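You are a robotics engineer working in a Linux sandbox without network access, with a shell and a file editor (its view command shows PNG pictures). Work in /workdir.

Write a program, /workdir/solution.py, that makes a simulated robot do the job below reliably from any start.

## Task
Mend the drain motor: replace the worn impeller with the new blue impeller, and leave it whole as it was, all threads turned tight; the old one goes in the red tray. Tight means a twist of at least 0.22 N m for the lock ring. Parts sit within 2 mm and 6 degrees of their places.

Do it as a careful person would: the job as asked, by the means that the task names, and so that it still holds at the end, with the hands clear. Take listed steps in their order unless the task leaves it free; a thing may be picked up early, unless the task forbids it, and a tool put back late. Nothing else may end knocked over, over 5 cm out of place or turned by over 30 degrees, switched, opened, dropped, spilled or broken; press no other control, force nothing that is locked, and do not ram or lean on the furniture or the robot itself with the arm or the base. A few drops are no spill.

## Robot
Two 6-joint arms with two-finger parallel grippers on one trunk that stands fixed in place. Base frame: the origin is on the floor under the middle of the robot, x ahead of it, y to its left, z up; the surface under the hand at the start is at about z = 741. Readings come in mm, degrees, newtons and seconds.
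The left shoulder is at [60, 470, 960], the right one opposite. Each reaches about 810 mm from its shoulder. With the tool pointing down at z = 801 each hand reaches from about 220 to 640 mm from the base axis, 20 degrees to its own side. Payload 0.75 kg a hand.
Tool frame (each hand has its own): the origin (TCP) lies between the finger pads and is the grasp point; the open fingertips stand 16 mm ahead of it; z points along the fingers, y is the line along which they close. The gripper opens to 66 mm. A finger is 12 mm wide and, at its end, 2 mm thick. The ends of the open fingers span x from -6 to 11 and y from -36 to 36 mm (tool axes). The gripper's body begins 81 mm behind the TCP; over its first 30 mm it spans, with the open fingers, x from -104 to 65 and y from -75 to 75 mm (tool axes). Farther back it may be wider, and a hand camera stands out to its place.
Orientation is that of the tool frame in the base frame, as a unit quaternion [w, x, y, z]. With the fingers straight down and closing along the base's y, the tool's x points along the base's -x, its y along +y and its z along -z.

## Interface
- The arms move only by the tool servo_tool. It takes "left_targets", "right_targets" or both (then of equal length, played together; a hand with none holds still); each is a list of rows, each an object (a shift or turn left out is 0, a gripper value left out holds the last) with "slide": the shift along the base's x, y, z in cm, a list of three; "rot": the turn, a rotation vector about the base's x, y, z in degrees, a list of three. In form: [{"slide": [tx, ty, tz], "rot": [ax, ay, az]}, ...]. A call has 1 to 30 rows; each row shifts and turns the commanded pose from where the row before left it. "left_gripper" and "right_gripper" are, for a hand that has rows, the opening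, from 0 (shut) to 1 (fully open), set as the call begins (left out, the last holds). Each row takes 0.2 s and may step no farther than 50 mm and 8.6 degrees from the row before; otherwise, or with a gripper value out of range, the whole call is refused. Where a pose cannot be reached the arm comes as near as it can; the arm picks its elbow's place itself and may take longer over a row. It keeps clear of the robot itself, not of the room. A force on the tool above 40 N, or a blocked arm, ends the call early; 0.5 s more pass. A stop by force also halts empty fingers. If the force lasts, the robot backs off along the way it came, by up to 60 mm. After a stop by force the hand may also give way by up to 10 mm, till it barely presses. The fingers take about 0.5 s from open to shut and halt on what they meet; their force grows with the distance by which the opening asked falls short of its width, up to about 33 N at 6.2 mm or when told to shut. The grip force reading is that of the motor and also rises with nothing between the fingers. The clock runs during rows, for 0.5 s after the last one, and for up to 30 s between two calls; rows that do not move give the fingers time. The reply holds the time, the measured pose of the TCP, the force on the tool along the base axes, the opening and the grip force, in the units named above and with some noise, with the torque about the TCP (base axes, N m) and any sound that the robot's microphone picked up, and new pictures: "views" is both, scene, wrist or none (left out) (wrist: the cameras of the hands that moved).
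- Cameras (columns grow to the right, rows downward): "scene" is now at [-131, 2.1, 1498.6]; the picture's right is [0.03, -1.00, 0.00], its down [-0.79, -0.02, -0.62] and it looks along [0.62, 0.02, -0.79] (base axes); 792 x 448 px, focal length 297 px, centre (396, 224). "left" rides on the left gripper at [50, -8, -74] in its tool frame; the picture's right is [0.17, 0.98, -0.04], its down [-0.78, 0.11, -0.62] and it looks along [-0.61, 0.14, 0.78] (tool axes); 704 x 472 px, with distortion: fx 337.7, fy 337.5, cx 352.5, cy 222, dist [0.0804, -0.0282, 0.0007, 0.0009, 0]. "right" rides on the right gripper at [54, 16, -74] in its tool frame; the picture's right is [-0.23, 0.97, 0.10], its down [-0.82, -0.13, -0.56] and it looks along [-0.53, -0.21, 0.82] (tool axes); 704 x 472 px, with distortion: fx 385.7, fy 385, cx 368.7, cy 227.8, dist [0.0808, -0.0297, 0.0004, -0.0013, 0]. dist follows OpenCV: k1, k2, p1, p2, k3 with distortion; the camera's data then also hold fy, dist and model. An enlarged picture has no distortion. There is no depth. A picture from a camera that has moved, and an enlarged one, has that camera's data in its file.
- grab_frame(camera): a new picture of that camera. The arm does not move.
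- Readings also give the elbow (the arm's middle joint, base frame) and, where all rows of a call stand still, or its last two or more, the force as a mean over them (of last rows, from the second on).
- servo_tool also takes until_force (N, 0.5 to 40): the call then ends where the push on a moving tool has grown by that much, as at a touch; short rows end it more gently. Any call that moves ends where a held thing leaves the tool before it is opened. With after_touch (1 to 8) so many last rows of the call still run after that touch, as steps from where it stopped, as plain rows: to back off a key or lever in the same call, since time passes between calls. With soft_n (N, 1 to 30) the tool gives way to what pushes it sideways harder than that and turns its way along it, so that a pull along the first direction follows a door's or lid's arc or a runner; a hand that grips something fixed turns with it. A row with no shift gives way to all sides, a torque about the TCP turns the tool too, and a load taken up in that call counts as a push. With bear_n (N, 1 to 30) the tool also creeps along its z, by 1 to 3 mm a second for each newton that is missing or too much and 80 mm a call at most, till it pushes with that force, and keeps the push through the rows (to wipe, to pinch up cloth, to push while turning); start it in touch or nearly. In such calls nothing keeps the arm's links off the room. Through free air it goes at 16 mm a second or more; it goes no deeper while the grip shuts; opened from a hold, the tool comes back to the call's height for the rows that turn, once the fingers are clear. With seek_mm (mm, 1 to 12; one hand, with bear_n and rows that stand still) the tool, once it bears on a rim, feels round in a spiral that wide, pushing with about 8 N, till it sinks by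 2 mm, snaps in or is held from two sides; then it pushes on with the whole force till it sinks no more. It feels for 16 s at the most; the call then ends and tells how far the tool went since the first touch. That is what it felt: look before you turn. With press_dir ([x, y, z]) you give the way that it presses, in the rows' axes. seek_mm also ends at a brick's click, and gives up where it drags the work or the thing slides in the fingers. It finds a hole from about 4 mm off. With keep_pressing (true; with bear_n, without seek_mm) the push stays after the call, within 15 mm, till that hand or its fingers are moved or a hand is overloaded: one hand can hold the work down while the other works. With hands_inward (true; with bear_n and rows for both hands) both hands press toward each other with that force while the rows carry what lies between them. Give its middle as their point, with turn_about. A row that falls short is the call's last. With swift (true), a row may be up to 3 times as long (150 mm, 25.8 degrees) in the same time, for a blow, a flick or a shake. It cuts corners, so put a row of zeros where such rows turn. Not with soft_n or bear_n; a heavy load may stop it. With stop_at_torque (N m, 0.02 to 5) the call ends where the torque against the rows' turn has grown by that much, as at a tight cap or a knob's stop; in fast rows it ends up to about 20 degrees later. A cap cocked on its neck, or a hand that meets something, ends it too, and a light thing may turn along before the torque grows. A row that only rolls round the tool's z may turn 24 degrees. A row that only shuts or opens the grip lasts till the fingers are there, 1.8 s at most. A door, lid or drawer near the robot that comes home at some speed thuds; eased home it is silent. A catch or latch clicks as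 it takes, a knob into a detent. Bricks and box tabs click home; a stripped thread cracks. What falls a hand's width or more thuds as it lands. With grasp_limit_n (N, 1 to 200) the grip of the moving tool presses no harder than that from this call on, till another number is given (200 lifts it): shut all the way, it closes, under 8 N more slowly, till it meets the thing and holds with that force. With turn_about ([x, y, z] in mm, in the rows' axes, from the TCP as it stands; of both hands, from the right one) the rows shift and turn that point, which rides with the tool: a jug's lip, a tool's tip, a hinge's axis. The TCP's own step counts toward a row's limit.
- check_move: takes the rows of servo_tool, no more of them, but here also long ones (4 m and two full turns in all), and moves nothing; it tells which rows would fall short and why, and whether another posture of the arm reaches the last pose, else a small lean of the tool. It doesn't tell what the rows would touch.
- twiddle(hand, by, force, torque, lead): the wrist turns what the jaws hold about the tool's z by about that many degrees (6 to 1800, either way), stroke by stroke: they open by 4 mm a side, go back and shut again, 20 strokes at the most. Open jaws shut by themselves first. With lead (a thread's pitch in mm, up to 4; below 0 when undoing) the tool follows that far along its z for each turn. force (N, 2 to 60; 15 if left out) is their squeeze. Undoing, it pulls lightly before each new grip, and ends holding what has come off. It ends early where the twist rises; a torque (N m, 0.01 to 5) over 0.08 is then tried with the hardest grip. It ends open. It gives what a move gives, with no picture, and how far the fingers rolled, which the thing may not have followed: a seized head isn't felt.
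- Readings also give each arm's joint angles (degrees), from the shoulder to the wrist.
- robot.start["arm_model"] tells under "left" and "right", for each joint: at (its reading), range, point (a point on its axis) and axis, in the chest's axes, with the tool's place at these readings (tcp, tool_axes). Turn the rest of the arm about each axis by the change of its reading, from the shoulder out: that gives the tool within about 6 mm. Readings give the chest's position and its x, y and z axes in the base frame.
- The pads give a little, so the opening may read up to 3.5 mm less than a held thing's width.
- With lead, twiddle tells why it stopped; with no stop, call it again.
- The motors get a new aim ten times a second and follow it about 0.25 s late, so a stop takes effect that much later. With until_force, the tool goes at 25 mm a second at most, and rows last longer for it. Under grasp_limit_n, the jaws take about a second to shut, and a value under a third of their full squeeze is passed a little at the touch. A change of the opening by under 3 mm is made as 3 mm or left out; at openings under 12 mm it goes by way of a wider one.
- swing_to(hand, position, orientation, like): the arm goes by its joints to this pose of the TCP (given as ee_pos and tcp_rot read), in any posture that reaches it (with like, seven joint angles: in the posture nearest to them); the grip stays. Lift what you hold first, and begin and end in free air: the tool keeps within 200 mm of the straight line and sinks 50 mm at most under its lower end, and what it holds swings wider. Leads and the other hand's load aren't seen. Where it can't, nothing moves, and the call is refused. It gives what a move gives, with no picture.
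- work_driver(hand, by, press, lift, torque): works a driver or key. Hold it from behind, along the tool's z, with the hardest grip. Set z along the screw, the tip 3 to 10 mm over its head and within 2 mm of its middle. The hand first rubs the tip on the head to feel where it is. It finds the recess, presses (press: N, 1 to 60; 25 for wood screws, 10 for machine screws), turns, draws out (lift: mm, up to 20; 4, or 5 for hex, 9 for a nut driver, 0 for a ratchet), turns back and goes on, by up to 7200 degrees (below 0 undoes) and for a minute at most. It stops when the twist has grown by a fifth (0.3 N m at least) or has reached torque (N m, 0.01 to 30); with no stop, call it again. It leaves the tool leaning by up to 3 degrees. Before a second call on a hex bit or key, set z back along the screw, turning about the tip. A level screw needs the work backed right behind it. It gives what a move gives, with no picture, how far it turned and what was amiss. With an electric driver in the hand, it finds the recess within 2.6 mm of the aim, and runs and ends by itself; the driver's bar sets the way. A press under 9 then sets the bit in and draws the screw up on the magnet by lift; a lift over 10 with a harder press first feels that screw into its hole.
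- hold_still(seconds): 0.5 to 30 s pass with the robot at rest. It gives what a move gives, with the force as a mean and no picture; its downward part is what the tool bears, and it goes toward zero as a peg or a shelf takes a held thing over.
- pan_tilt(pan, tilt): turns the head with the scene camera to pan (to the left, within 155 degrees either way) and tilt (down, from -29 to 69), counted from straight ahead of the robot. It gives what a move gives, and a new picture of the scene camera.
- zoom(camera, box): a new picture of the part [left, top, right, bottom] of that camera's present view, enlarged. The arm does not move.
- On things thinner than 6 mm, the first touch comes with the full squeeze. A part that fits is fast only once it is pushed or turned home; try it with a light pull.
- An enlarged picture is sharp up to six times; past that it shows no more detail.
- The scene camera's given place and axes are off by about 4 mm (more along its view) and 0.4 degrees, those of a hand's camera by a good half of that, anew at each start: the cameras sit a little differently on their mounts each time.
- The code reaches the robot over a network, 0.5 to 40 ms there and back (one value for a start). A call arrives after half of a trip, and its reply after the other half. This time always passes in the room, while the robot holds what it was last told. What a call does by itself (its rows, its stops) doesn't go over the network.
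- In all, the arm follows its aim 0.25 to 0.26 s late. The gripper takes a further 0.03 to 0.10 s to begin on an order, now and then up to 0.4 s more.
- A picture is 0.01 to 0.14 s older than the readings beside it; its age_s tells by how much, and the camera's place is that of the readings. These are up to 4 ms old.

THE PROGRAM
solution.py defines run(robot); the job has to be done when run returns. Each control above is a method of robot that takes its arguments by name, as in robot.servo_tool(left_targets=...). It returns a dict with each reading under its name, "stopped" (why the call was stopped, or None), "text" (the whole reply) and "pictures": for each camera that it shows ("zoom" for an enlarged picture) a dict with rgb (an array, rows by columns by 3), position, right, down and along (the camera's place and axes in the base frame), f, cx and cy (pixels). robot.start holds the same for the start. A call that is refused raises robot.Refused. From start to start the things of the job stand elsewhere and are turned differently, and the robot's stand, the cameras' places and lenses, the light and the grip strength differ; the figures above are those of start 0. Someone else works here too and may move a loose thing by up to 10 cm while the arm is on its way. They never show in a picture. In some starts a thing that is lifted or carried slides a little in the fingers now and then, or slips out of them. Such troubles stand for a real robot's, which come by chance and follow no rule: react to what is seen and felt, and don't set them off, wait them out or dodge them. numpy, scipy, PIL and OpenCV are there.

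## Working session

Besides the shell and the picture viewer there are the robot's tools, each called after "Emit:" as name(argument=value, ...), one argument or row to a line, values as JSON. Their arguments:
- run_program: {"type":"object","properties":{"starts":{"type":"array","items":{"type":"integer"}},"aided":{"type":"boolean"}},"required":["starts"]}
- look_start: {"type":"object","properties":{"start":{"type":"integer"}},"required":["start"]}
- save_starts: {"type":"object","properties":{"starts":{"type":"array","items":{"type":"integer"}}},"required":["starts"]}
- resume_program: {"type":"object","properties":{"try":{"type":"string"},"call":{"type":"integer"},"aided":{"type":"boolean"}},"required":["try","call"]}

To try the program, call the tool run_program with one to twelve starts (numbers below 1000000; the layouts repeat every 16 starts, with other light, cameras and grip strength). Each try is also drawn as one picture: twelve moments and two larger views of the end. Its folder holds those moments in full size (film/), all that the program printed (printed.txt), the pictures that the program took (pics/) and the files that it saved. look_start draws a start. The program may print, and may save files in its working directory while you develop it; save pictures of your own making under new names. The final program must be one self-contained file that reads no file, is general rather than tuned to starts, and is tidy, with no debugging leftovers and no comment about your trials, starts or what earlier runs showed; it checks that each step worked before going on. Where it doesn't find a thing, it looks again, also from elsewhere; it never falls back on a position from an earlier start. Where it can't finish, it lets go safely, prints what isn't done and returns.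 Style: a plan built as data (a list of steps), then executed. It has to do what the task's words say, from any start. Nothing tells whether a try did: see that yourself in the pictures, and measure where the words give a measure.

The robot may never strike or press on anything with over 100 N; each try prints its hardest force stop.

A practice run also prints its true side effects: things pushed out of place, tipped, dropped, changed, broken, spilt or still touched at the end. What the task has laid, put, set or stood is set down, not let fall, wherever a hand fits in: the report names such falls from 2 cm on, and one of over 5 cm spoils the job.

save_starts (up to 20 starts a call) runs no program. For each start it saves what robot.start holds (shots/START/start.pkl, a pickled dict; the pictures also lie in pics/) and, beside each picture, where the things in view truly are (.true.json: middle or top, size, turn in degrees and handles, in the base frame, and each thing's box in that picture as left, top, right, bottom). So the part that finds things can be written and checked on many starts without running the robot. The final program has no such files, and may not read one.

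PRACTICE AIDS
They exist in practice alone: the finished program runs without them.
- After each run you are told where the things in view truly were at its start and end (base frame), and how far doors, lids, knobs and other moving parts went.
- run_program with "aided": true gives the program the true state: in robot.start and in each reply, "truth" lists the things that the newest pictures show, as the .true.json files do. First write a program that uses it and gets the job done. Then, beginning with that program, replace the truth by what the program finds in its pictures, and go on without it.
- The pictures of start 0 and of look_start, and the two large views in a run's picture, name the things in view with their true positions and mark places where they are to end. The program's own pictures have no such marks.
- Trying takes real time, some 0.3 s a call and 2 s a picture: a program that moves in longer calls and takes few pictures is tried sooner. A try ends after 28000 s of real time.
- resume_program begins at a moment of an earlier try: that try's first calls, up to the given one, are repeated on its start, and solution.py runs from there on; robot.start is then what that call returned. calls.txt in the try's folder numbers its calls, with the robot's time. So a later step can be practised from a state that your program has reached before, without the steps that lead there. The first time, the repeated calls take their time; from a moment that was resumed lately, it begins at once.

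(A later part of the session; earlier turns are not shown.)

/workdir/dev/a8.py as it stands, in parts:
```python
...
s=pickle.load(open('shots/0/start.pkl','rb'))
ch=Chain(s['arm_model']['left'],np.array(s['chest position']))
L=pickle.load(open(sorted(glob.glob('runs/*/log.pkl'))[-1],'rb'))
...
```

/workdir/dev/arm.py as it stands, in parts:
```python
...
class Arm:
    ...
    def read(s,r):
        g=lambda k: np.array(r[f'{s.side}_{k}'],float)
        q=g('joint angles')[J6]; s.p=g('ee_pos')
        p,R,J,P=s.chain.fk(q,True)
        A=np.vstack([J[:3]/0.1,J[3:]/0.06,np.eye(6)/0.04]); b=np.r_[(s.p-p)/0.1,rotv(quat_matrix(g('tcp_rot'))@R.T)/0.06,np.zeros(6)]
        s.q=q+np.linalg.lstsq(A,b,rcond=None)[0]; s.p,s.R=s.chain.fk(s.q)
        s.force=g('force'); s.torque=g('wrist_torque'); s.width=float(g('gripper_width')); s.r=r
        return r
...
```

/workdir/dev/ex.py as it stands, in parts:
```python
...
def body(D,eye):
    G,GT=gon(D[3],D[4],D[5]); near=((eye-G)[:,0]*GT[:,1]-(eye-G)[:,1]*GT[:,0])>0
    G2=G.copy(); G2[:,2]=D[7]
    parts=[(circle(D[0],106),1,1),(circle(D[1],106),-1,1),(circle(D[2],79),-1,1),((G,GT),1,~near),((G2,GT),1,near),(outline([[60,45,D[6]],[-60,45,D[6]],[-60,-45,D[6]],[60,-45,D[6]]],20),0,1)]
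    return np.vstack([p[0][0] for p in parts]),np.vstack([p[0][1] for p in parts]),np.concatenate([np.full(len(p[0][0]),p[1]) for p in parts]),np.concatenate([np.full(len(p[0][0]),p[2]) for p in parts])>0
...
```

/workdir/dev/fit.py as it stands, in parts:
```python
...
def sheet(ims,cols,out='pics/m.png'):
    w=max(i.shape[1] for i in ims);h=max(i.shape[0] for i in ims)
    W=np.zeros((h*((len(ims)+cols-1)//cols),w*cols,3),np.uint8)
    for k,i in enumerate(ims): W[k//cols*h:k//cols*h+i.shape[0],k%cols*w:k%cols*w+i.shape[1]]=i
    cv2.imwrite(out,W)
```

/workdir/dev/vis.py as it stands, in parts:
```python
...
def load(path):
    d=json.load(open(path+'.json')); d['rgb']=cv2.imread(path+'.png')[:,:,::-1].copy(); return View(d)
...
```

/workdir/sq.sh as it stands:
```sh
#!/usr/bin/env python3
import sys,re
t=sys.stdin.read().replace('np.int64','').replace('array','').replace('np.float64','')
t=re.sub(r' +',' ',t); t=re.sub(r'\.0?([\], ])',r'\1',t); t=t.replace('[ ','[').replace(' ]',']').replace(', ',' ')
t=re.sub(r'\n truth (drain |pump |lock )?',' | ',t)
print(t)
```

View /workdir/pics/m.png

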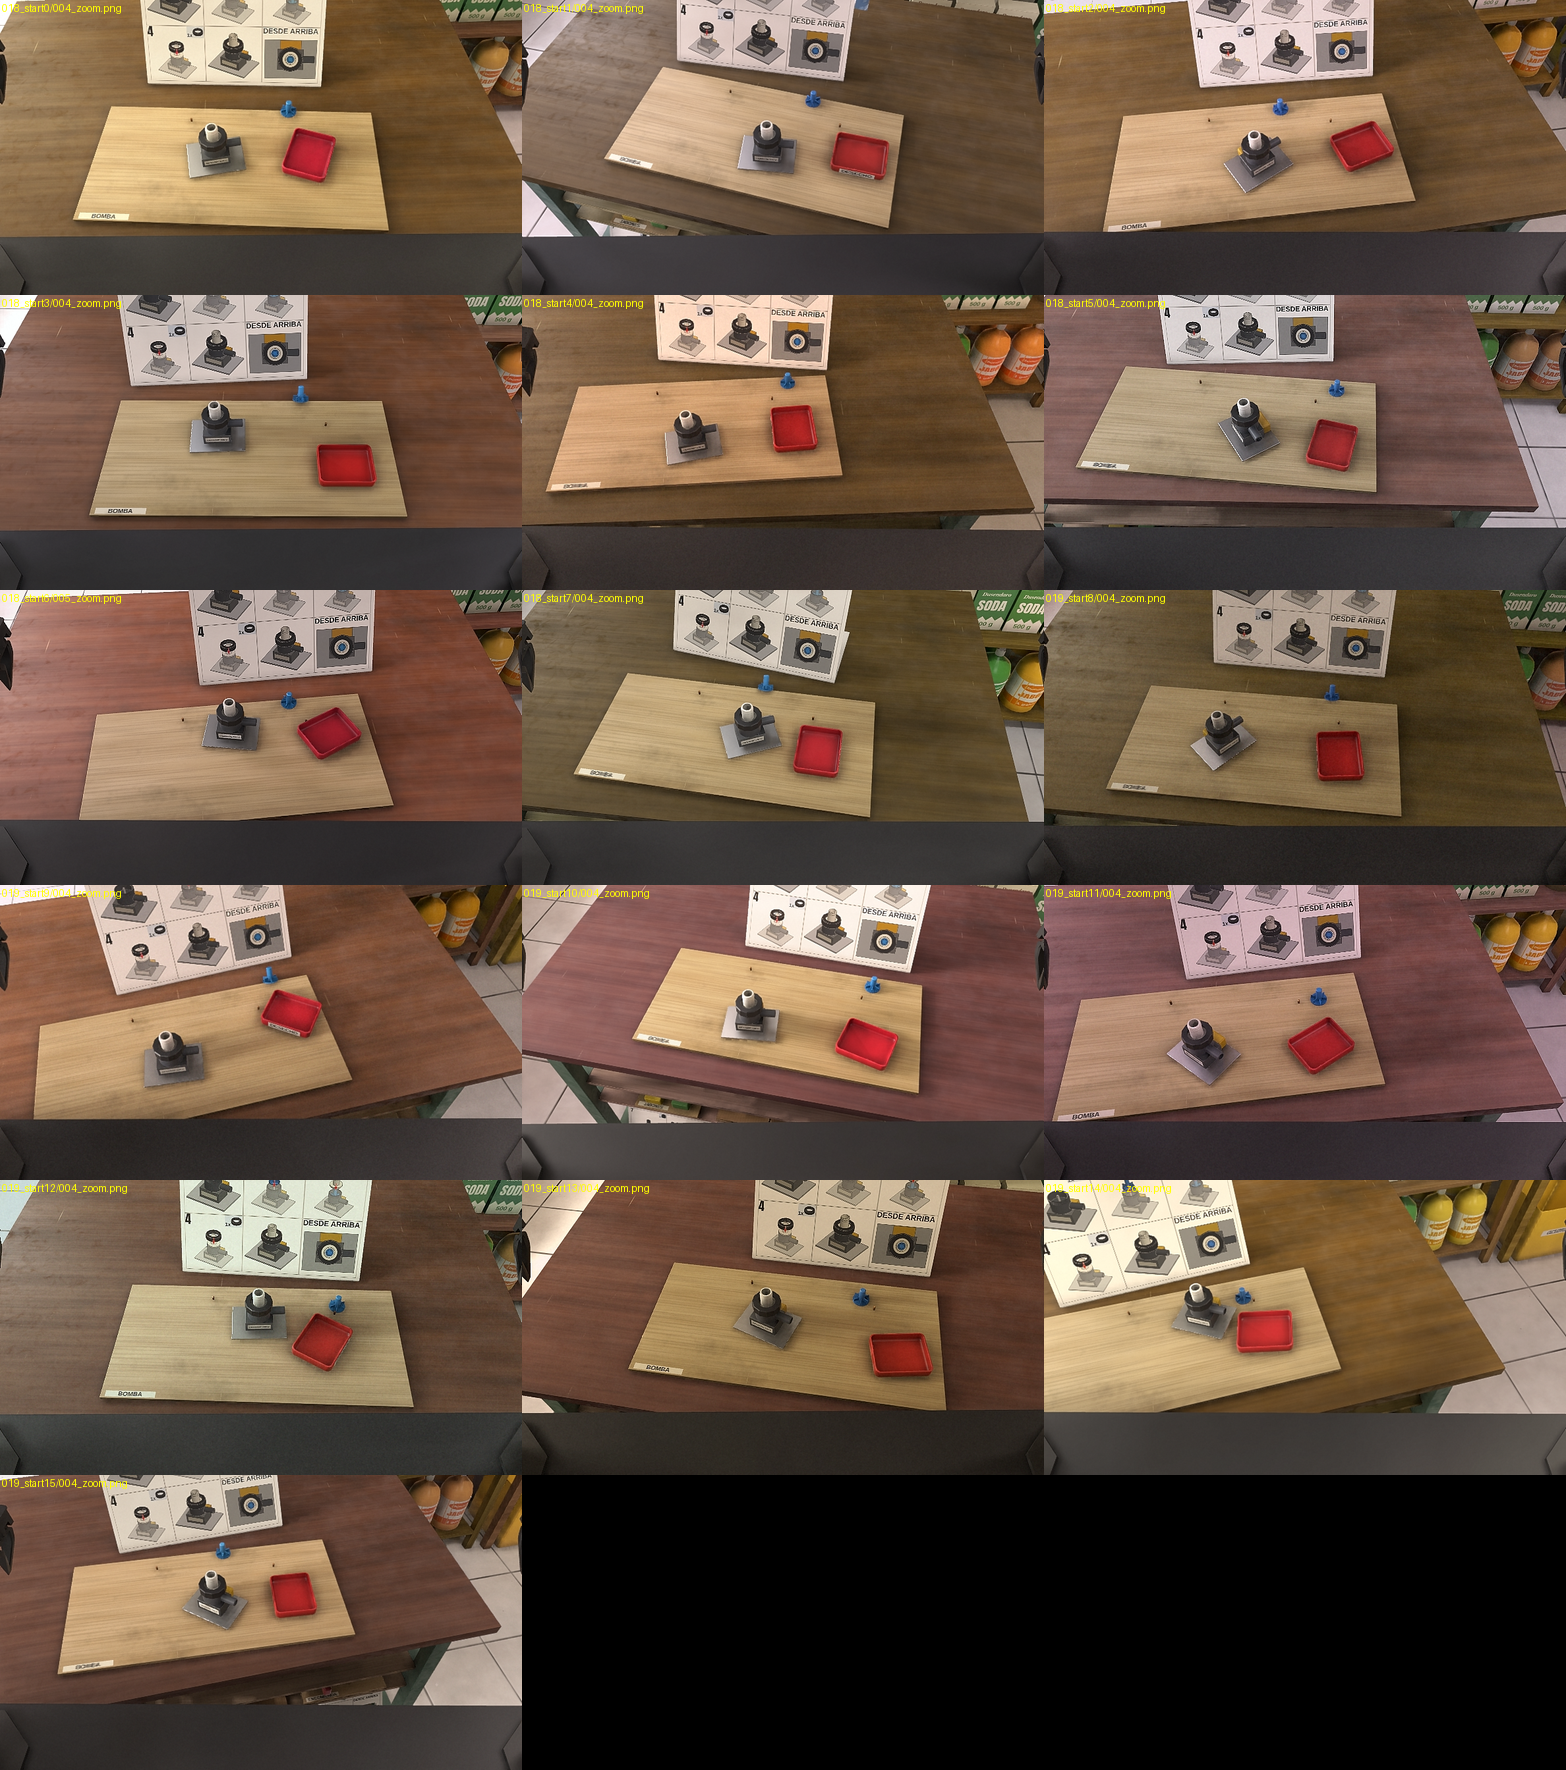

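```bash
cd /workdir && python3 - <<'E'
import sys; sys.path.insert(0,'dev')
from fit import *
def c(p,x,y,h=100,sc=2.5):
    im=cv2.imread(p); im=cv2.copyMakeBorder(im,100,100,100,100,0)[y+100-h:y+100+h,x+100-h:x+100+h]; im=(255*(im/255.)**0.6).astype(np.uint8)
    return cv2.resize(im,(500,500),interpolation=cv2.INTER_CUBIC)
d='runs/009_start0/pics/'
sheet([c(d+'175_left.png',342,120,85),c(d+'151_left.png',342,112,75),c(d+'167_left.png',342,135,70),c(d+'161_left.png',342,120,85),c(d+'175_left.png',630,100,100),c(d+'171_zoom.png',396,224,200)],3)
E
```

```text
(no output)
```

View /workdir/pics/m.png

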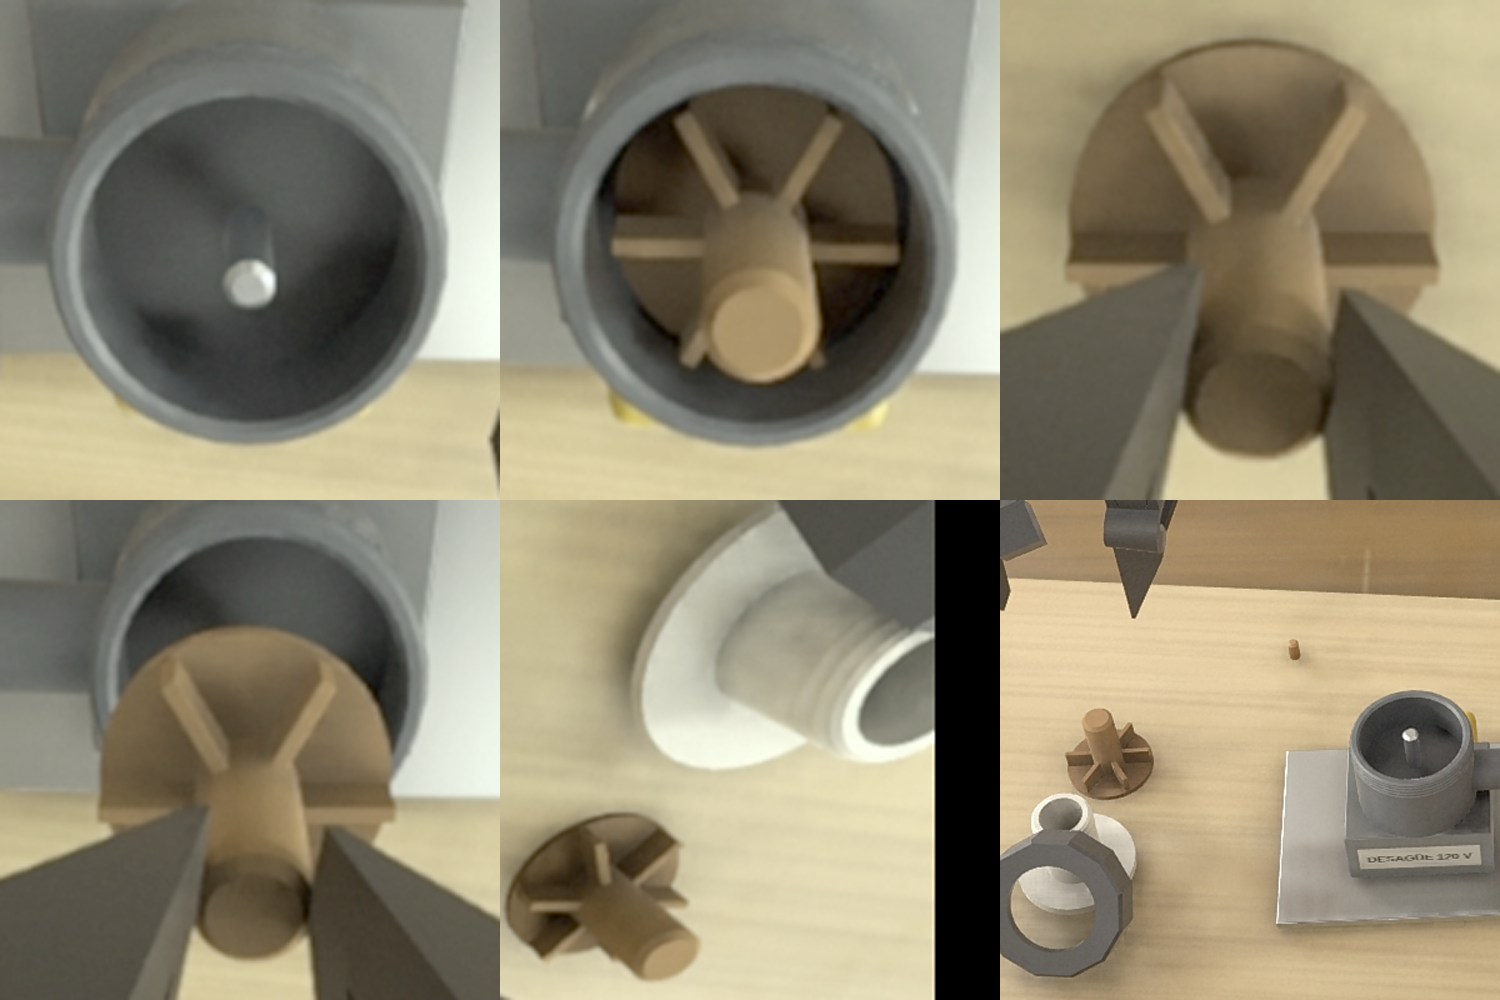

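```bash
mkdir -p /workdir/src && cd /workdir/src && cat > a_head.py <<'E'
"""Replace the worn impeller of the drain motor with the new blue one.

The scene camera finds the things roughly. The hand cameras then measure each
part against an edge model, and the arms close in on what is measured.
Lengths are in mm, angles in degrees, and the frame is the robot's base.
"""
from dataclasses import dataclass
from typing import NamedTuple

import cv2
import numpy as np
from scipy import ndimage
from scipy.optimize import least_squares
from scipy.spatial.transform import Rotation

UP = np.array([0.0, 0.0, 1.0])
TOOL_DOWN = np.diag([-1.0, 1.0, -1.0])
WIDE = 66.0           # full opening of a gripper
BENCH = 750.0         # first guess of the work height, until it is measured
REACH = 588.0         # usable distance from shoulder to wrist
HAND = 200.0          # distance from wrist to TCP


class Failed(Exception):
    """A step did not have the effect that it should have."""


# ---------------------------------------------------------------- geometry

def turn(vector):
    """Rotation matrix of a rotation vector."""
    return Rotation.from_rotvec(np.radians(vector)).as_matrix()


def turn_of(matrix):
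    """Rotation vector of a rotation matrix."""
    return np.degrees(Rotation.from_matrix(matrix).as_rotvec())


def length(vector):
    return np.linalg.norm(vector, axis=-1)


def unit(vector):
    return vector / (length(vector)[..., None] + 1e-12)


def angle(a, b):
    return np.degrees(np.arctan2(length(np.cross(a, b)), a @ b))


def align(a, b):
    """The smallest rotation that takes direction a to direction b."""
    return turn(unit(np.cross(a, b)) * angle(a, b))


def heading(vector):
    return np.degrees(np.arctan2(vector[1], vector[0]))


class Pose(NamedTuple):
    at: np.ndarray
    axes: np.ndarray = np.eye(3)

    @property
    def axis(self):
        return self.axes[:, 2]

    def __matmul__(self, other):
        return Pose(self.at + self.axes @ other.at, self.axes @ other.axes)

    def inverse(self):
        return Pose(-self.at @ self.axes, self.axes.T)

    def place(self, points):
        return self.at + np.asarray(points, float) @ self.axes.T

    def shifted(self, by):
        return Pose(self.at + by, self.axes)


E
cat > b_shapes.py <<'E'
# ------------------------------------------------------------- edge models
# A model gives points on its edges, a direction at each that crosses the edge
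# toward the higher tone, and which of the points the eye can see. A tone is a
# weighting of red, green and blue. Sizes are nominal: the scale is measured.

LIGHT = (0.33, 0.33, 0.33)
DARK = (-0.33, -0.33, -0.33)
WHITE = (-0.3, 0.0, 1.3)
BLUE = (-1.0, 0.0, 1.0)


class Rim(NamedTuple):
    radius: float
    height: float
    outward: int        # +1 where the tone is higher outside the rim, else -1
    side: int = 0       # +1: only the side near the eye shows, -1: only the far side
    flats: int = 0      # the number of sides, where it is a polygon


@dataclass(frozen=True)
class Round:
    """A turned part that stands on the origin with its axis along z."""
    tone: tuple
    rims: tuple
    solids: tuple = ()  # cylinders (radius, bottom, top) that hide edges
    stem: tuple = ()    # a cylinder of high tone whose outline shows
    flats: int = 0

    def edges(self, eye):
        pieces = [self._rim(rim, eye) for rim in self.rims]
        if self.stem:
            radius, bottom, top = self.stem
            for side in np.outer([1, -1], unit(np.cross(UP, eye))):
                points = side * radius + np.outer(np.linspace(bottom, top, 8), UP)
                pieces.append((points, np.tile(-side, (8, 1)), np.tile(UP, (8, 1)), np.ones(8, bool)))
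        points, across, along, shown = map(np.concatenate, zip(*pieces))
        return points, across, along, shown & ~self._hidden(points, eye)

    @staticmethod
    def _rim(rim, eye):
        count = 48 if rim.radius > 8 else 24
        place = facing = (np.arange(count) + 0.5) * 2 * np.pi / count
        radius = np.full(count, rim.radius)
        if rim.flats:
            pitch = 2 * np.pi / rim.flats
            facing = (place // pitch + 0.5) * pitch
            radius = rim.radius * np.cos(pitch / 2) / np.cos(place - facing)
        points = np.c_[radius * np.cos(place), radius * np.sin(place), np.full(count, rim.height)]
        out = np.c_[np.cos(facing), np.sin(facing), np.zeros(count)]
        shown = rim.side * ((eye - points) * out).sum(1) >= 0
        return points, out * rim.outward, np.cross(UP, out), shown

    def _hidden(self, points, eye):
        sight = eye - points
        nearest = -(points[:, :2] * sight[:, :2]).sum(1) / (sight[:, :2] ** 2).sum(1)
        hidden = np.zeros(len(points), bool)
        for radius, *ends in self.solids:
            enter, leave = np.sort([(end - points[:, 2]) / sight[:, 2] for end in ends], 0).clip(0)
            step = np.clip(nearest, enter, leave)[:, None]
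            hidden |= (leave > 0.002) & (length((points + step * sight)[:, :2]) < radius)
        return hidden


@dataclass(frozen=True)
class Fingers:
    """The two fingers in the tool frame, as the hand's camera sees them."""
    opening: float
    tone = LIGHT
    flats = 0
    LINES = (((-13.17, 3.51, -20), (-1.31, 0.23, 13), (-1, 0, 0), 14),
             ((0.5, -0.12, 16.47), (7, -0.12, 16.44), (0, 0, 1), 10),
             ((10.48, 3.33, 13), (15.49, 14.4, -12), (1, 0, 0), 14))
    CORNERS = ((-1.5, 0, 16.5), (9.5, 0, 16.5), (10, 2.5, 16), (-27, 7.5, -60),
               (-27, 36, -60), (22, 29, -45), (22, 5, -45))

    def edges(self, eye):
        pieces = []
        for mirror in np.array([[1, 1, 1], [1, -1, 1]]):
            for start, end, across, count in self.LINES:
                points = (np.linspace(start, end, count) + [0, self.opening / 2, 0]) * mirror
                along = np.tile(unit(points[1] - points[0]), (count, 1))
                pieces.append((points, np.tile(across, (count, 1)), along, np.ones(count, bool)))
        return tuple(map(np.concatenate, zip(*pieces)))

    def bodies(self):
        corners = np.add(self.CORNERS, [0, self.opening / 2, 0])
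        return corners, corners * [1, -1, 1]


def ring_rims(base):
    return Rim(17.52, base + 17, -1), Rim(29.2, base + 16.15, 1, -1, 12), Rim(29.2, base + 0.7, 1, 1, 12)


def spout_rims(base):
    return Rim(9.65, base + 42, 1), Rim(12.37, base + 42, -1)


HOUSING_RIMS = Rim(21.0, 71.7, 1, 1), Rim(25.0, 71.0, 1, -1)
IMPELLER_RIMS = Rim(18.5, 0.3, -1, 1), Rim(18.5, 2.0, -1, -1), Rim(6.0, 33.2, -1, -1)

WHOLE_MOTOR = Round(LIGHT, ring_rims(62) + spout_rims(64), ((12, 79, 106), (27.5, 62, 77)), flats=12)
BARE_MOTOR = Round(LIGHT, HOUSING_RIMS + (Rim(3.0, 70.5, -1),))
OPEN_MOTOR = Round(LIGHT, HOUSING_RIMS, ((6, 52, 86),))
COVERED_MOTOR = Round(LIGHT, spout_rims(64) + (Rim(24.5, 75, -1),), ((12, 75, 106),))
RING = Round(LIGHT, ring_rims(0), ((27.5, 0, 15),), flats=12)
COVER = Round(WHITE, spout_rims(0) + (Rim(24.5, 11, -1),), ((12, 11, 42),))
NEW_IMPELLER = Round(BLUE, IMPELLER_RIMS, ((5.5, 2, 32),), (6, 16, 32))
WORN_IMPELLER = Round(DARK, IMPELLER_RIMS, ((5.5, 2, 32),), (6, 16, 32))


E
cat > c_vision.py <<'E'
# ------------------------------------------------------------------ vision

class View:
    """A picture with the place of its camera."""

    def __init__(self, picture):
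        axes = np.array([picture["right"], picture["down"], picture["along"]]).T
        self.camera = Pose(np.array(picture["position"], float), Rotation.from_matrix(axes).as_matrix())
        self.focal = np.array([picture["f"], picture.get("fy", picture["f"])])
        self.centre = np.array([picture["cx"], picture["cy"]], float)
        self.distortion = np.array(picture.get("dist", np.zeros(5)), float)
        self.rgb = cv2.GaussianBlur(np.asarray(picture["rgb"], np.float32), (0, 0), 0.8)
        self.clear = np.pad(np.ones(np.subtract(self.rgb.shape[:2], 6), np.uint8), 3)

    def project(self, points):
        local = (np.asarray(points, float) - self.camera.at) @ self.camera.axes
        depth = np.maximum(local[..., 2], 1.0)
        x, y = local[..., 0] / depth, local[..., 1] / depth
        k1, k2, p1, p2, k3 = self.distortion
        r = np.minimum(x * x + y * y, 2.0)
        gain = 1 + r * (k1 + r * (k2 + r * k3))
        bent = [x * gain + 2 * p1 * x * y + p2 * (r + 2 * x * x),
                y * gain + 2 * p2 * x * y + p1 * (r + 2 * y * y)]
        return np.stack(bent, -1) * self.focal + self.centre

    def pixel_size(self, point):
        return length(point - self.camera.at) / self.focal[0]

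    def block(self, points):
        """Leave out of all measurements what lies behind a convex body."""
        hull = cv2.convexHull(self.project(points).clip(-4000, 4000).astype(np.int32))
        cv2.fillConvexPoly(self.clear, hull, 0)
        cv2.polylines(self.clear, [hull], True, 0, 6)

    def outline(self, shape, pose, scale):
        """A model's visible edge points, and their normals in the picture."""
        points, across, along, shown = shape.edges(pose.inverse().place(self.camera.at) / scale)
        points = pose.place(points[shown] * scale)
        pixels = self.project(points)
        across, along = (self.project(points + 0.1 * way[shown] @ pose.axes.T) - pixels for way in (across, along))
        normals = unit(along[:, ::-1] * [-1, 1])
        return points, normals * np.sign((normals * across).sum(1))[:, None]


def sample(image, pixels, order=1):
    return ndimage.map_coordinates(image, [pixels[..., 1], pixels[..., 0]], order=order, mode="nearest")


def sweep(view, tone, shape, pose, scale, within):
    """Shift a model through a grid of places; give the best contrast and its pose."""
    points, normals = view.outline(shape, pose, scale)
    sight = points.mean(0) - view.camera.at
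    step = max(2.0, within / 20 / view.pixel_size(points.mean(0)))
    side = np.arange(-within, within + 0.1, step * view.pixel_size(points.mean(0)))
    deep = np.linspace(-1, 1, 7 if within > 6 else 3) * min(within, 18) * 0.8
    grid = np.stack(np.meshgrid(side, side, deep), -1).reshape(-1, 3) @ align(UP, unit(-sight)).T
    points, normals = points[::2], normals[::2] * (step + 0.5)
    pixels = view.project(points + grid[:, None])
    contrast = sample(tone, pixels + normals, 0) - sample(tone, pixels - normals, 0)
    score = (np.tanh(contrast / 20) * sample(view.clear, pixels, 0)).mean(1)
    return score.max(), pose.shifted(grid[score.argmax()])


def nearest_edges(view, tone, points, normals, span):
    """The rising edge near each point along its normal, and whether there is one."""
    pixels = view.project(points)
    steps = np.arange(-span - 1, span + 1.01, 0.5)
    profile = sample(tone, pixels[:, None] + steps[:, None] * normals[:, None])
    rise, steps = profile[:, 2:] - profile[:, :-2], steps[1:-1]
    best = (rise * np.exp(-0.8 * (steps / span) ** 2)).argmax(1).clip(1, len(steps) - 2)
    before, peak, after = (rise[np.arange(len(best)), best + k] for k in (-1, 0, 1))
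    offset = steps[best] + np.clip((before - after) / np.minimum(before - 2 * peak + after, -1e-6), -1, 1) / 4
    clear = sample(view.clear, pixels, 0) > 0
    found = clear & (peak > 2.5) & (peak >= before) & (peak >= after)
    return pixels + offset[:, None] * normals, found, clear


def refine(view, tone, shape, pose, scale, prior, spread):
    """Fit a model's edges to the picture's; give the share that agree and the pose."""
    for span in (7, 5, 4, 3, 2, 2):
        points, normals = view.outline(shape, pose, scale)
        edges, found, clear = nearest_edges(view, tone, points, normals, span)
        arms, normals, edges = points[found] - pose.at, normals[found], edges[found]

        def misfit(change):
            moved = pose.at + change[:3] + arms @ turn(change[3:]).T
            return ((view.project(moved) - edges) * normals).sum(1)

        start = misfit(np.zeros(6))
        slope = np.array([(misfit(nudge * 1e-3) - start) * 1e3 for nudge in np.diag(spread)]).T
        drift = np.r_[pose.at - prior.at, turn_of(align(prior.axis, pose.axis))] / spread
        change = np.zeros(6)
        for power in (1, 1, 2, 2, 2, 2):
            weight = 4 / (1 + ((start + slope @ change) / (0.22 * span)) ** 2) ** power
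            change = np.linalg.solve(slope.T * weight @ slope + np.eye(6), -slope.T @ (weight * start) - drift)
        pose = Pose(pose.at + (change * spread)[:3], turn((change * spread)[3:]) @ pose.axes)
    return (np.abs(start + slope @ change) < 0.8).sum() / max(clear.sum(), 30), pose


def locate(view, shape, guess, scale, within=6.0, height=20.0, tilt=5.0, leans=()):
    """Find a model near a guess; give the share of its edges that agree, and its pose.

    within is how far to search; height and tilt tell how uncertain the guess
    is in these; leans are further tilts to try in every direction.
    """
    tone = view.rgb @ np.float32(shape.tone)
    tries = [guess.axes @ turn(UP * yaw) for yaw in ((0, 8, -8, 15) if shape.flats else (0,))]
    tries += [turn(turn(UP * way)[0] * lean) for lean in leans for way in range(0, 360, 45 if lean < 45 else 20)]
    starts = sorted((sweep(view, tone, shape, Pose(guess.at, axes), scale, within) for axes in tries),
                    key=lambda start: -start[0])
    spread = np.array([within, within, height, tilt, tilt, 10.0])
    fits = [refine(view, tone, shape, pose, scale, Pose(guess.at, pose.axes), spread) for _, pose in starts[:4]]
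    fits.append(refine(view, tone, shape, guess, scale, guess, spread))
    return max(fits, key=lambda fit: fit[0])


class Survey:
    """The bench as a map from above, made from one picture of the scene camera."""
    CELL = 2.0
    AREA = (200.0, 740.0), (-480.0, 520.0)

    def __init__(self, view, level):
        self.view, self.level = view, level
        self.grid = np.stack(np.meshgrid(*(np.arange(*span, self.CELL) for span in self.AREA), [level],
                                         indexing="ij"), -1)[:, :, 0]

    def colours(self, height):
        pixels = self.view.project(self.grid + UP * height)
        return np.array([sample(self.view.rgb[..., k], pixels) for k in range(3)]) + 8

    def blur(self, image, radius):
        return cv2.GaussianBlur(image.astype(np.float32), (0, 0), radius / self.CELL)

    def peaks(self, score, least):
        """The places of the highest peaks of a score, best first."""
        tops = (score == ndimage.maximum_filter(score, 25)) & (score > least)
        return list(self.grid[tops][np.argsort(-score[tops])][:3])

    def trays(self):
        red, green, blue = self.colours(14)
        redness = np.log(red / np.maximum(green, blue))
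        found = []
        for place in self.peaks(self.blur(redness, 20) - self.blur(redness, 70), 0.15):
            near = length(self.grid - place)
            mask = (redness > 0.7 * np.median(redness[near < 25])) & (near < 95)
            labels, _ = ndimage.label(ndimage.binary_opening(ndimage.binary_fill_holes(mask), iterations=3))
            mask = (labels == np.median(labels[near < 25])) & (labels > 0)
            if 7000 < mask.sum() * self.CELL ** 2 < 16000:
                found.append(self.grid[mask].mean(0))
        return found

    def board(self, tray):
        """Masks of the bare wood of the board that the tray stands on, and of the whole board."""
        colours = np.log(self.colours(0))
        around = colours[:, np.abs(length(self.grid - tray) - 88) < 10]
        wood = np.median(around[:, around[1] > np.median(around[1])], 1)
        for _ in range(2):
            off = colours - wood[:, None, None]
            alike = (np.abs(off[1]) < 0.28) & (np.abs(off - off[1]).max(0) < 0.13)
            labels, _ = ndimage.label(ndimage.binary_opening(alike, iterations=2))
            bare = labels == 1 + np.bincount(labels.ravel(), minlength=2)[1:].argmax()
            wood = np.median(colours[:, bare], 1)
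        hull = cv2.convexHull(cv2.findNonZero(bare.astype(np.uint8)))
        return bare, cv2.fillConvexPoly(np.zeros(bare.shape, np.uint8), hull, 1) > 0

    def spots(self, tone, height, radius, region):
        """Places in a region where a thing of that size and tone stands out."""
        image = np.tensordot(tone, self.colours(height), 1)
        return self.peaks((self.blur(image, radius * 0.6) - self.blur(image, radius * 2)) * region, 8)


E
cd /workdir && cat > dev/b1.py <<'E'
import pickle,glob,time
for f in ('a_head','b_shapes','c_vision'): exec(open(f'/workdir/src/{f}.py').read())
np.set_printoptions(precision=0,suppress=True,linewidth=200)
ims=[]
for s in range(16):
    r,z=pickle.load(open(glob.glob(f'runs/01[89]_start{s}/log.pkl')[0],'rb')); T={t['name']:np.array(t.get('centre',[0,0,0])) for t in r['truth']}
    t0=time.time(); S=Survey(View(z['pictures']['zoom']),BENCH); tr=S.trays(); bare,board=S.board(tr[0])
    m=S.spots(DARK,45,28,ndimage.binary_erosion(board,iterations=20)); b=S.spots(BLUE,12,16,ndimage.binary_dilation(board,iterations=40))
    print(s,T['drain motor parts board'][2],[(a-T['red tray'])[:2] for a in tr],[(a-T['drain motor'])[:2] for a in m],[(a-T['blue impeller'])[:2] for a in b],round(time.time()-t0,1))
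    im=S.colours(0).transpose(1,2,0)[::-1,::-1,::-1].clip(0,255).astype(np.uint8).copy(); im[bare[::-1,::-1],1]=255; ims.append(im[::2,::2])
import sys; sys.path.insert(0,'dev'); import fit; fit.sheet(ims,4)
E
python3 dev/b1.py | ./sq.sh
```

```text
Traceback (most recent call last):
  File "/workdir/dev/b1.py", line 9, in <module>
    print(s,T['drain motor parts board'][2],[(a-T['red tray'])[:2] for a in tr],[(a-T['drain motor'])[:2] for a in m],[(a-T['blue impeller'])[:2] for a in b],round(time.time()-t0,1))
            ~^^^^^^^^^^^^^^^^^^^^^^^^^^^
KeyError: 'drain motor parts board'
```

View /workdir/pics/m.png

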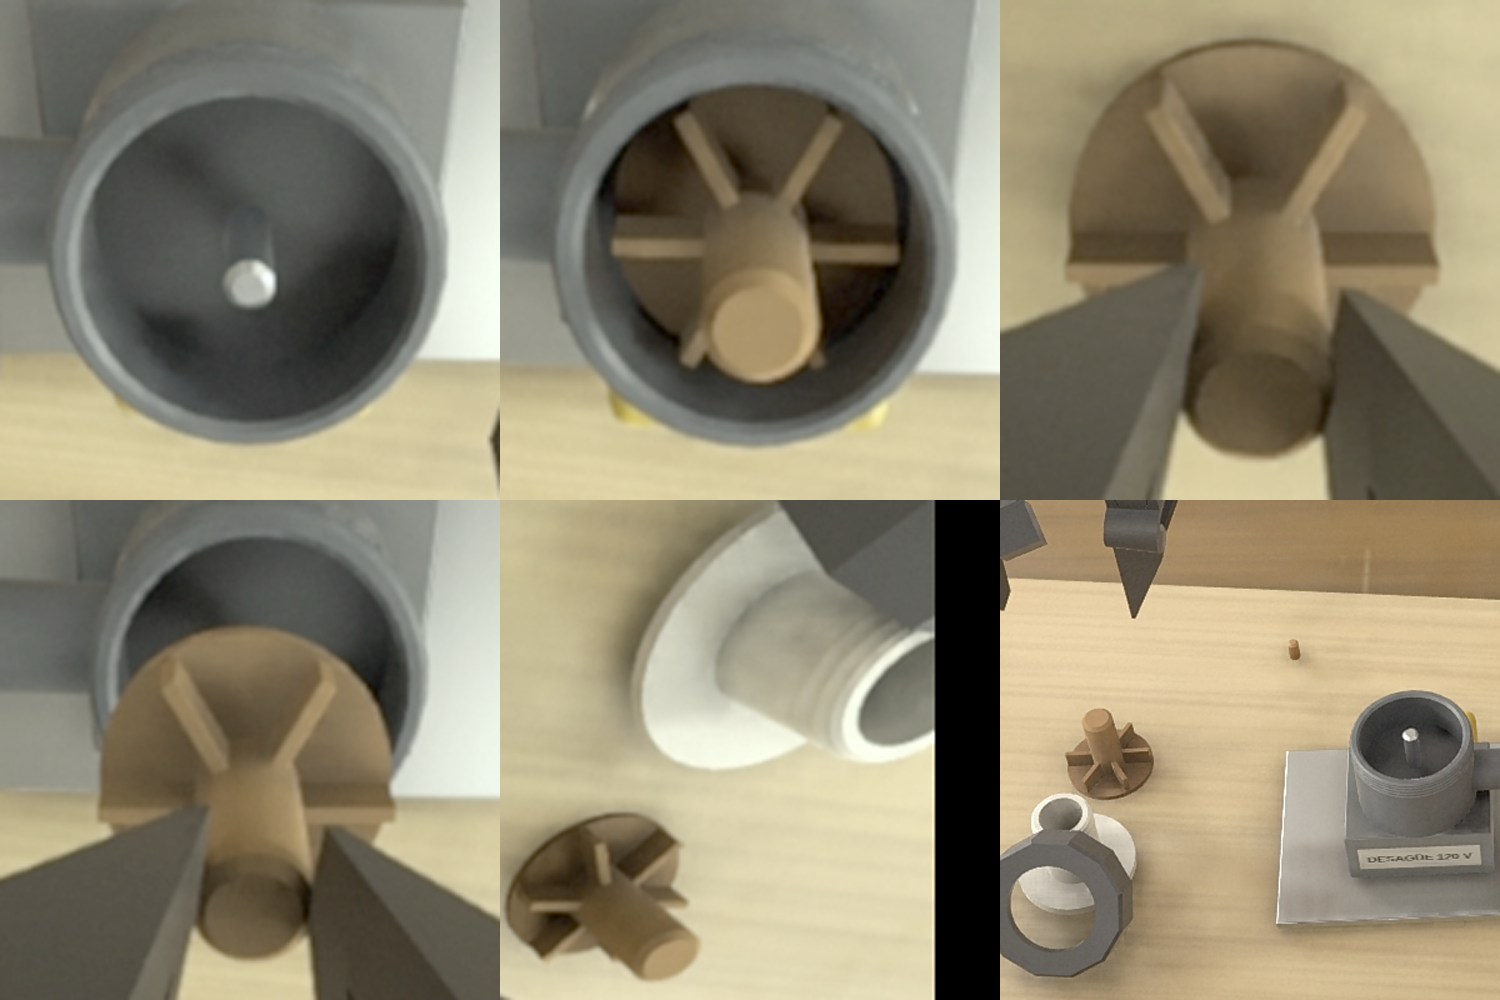

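```bash
cd /workdir && sed -i "s/T\['drain motor parts board'\]\[2\]/T['red tray'][2]-11/" dev/b1.py && python3 dev/b1.py | ./sq.sh
```

```text
0 751 [([-3 -4])] [([-16 -17]) ([-46 -169]) ([2 -183])] [([-10 -2]) ([-316 -110]) ([-104 116])] 0.1
1 764 [([8 2])] [([-9 -8]) ([199 148]) ([-3 -154])] [([-2 7]) ([-172 147]) ([-206 -73])] 0.1
2 750 [([3 6])] [([-7 -3]) ([23 -167]) ([139 -41])] [([-4 7]) ([-316 215]) ([-316 289])] 0.1
3 752 [([0 -5]) ([202 211])] [([-11 -14]) ([-79 -228]) ([63 106])] [([-12 -1]) ([-148 221]) ([-92 141])] 0.1
Traceback (most recent call last):
  File "/workdir/dev/b1.py", line 9, in <module>
    print(s,T['red tray'][2]-11,[(a-T['red tray'])[:2] for a in tr],[(a-T['drain motor'])[:2] for a in m],[(a-T['blue impeller'])[:2] for a in b],round(time.time()-t0,1))
            ~^^^^^^^^^^^^
KeyError: 'red tray'
```

```bash
cd /workdir && python3 - <<'E'
t=open('dev/b1.py').read()
t=t.replace("for t in r['truth']}","for f in glob.glob(f'shots/{s}/pics/*.true.json') for d in [json.load(open(f))] for t in (d if isinstance(d,list) else d['things'])}").replace('import pickle','import json,pickle').replace("for a in m]","for a in m[:1]]").replace("for a in b]","for a in b[:1]]")
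open('dev/b1.py','w').write(t)
E
python3 dev/b1.py | ./sq.sh
```

```text
0 751 [([-3 -4])] [([-16 -17])] [([-10 -2])] 0.1
1 764 [([8 2])] [([-9 -8])] [([-2 7])] 0.1
2 750 [([3 6])] [([-7 -3])] [([-4 7])] 0.1
3 752 [([0 -5]) ([202 211])] [([-11 -14])] [([-12 -1])] 0.1
4 765 [([8 -8])] [([1 -17])] [([0 -7])] 0.1
5 746 [([-4 6])] [([-11 -5])] [([-14 7])] 0.1
6 753 [([5 -5]) ([122 163])] [([-9 -19])] [([-2 -4])] 0.1
7 754 [([4 -7])] [([-4 -14])] [([-8 -6])] 0.1
8 753 [([-3 4])] [([-10 -4])] [([-16 3])] 0.1
9 761 [([11 -6])] [([-1 -19])] [([-4 -4])] 0.1
10 749 [([-11 7])] [([-24 -7])] [([-20 12])] 0.1
11 765 [([3 -2])] [([-6 -6])] [([-4 -1])] 0.1
12 749 [([-2 6])] [([-13 -5])] [([-7 9])] 0.1
13 762 [([15 -10])] [([2 -15])] [([10 -3])] 0.1
14 764 [([13 10])] [([5 3])] [([9 7])] 0.1
15 750 [([2 -6])] [([-3 -15])] [([-7 -8])] 0.1
```

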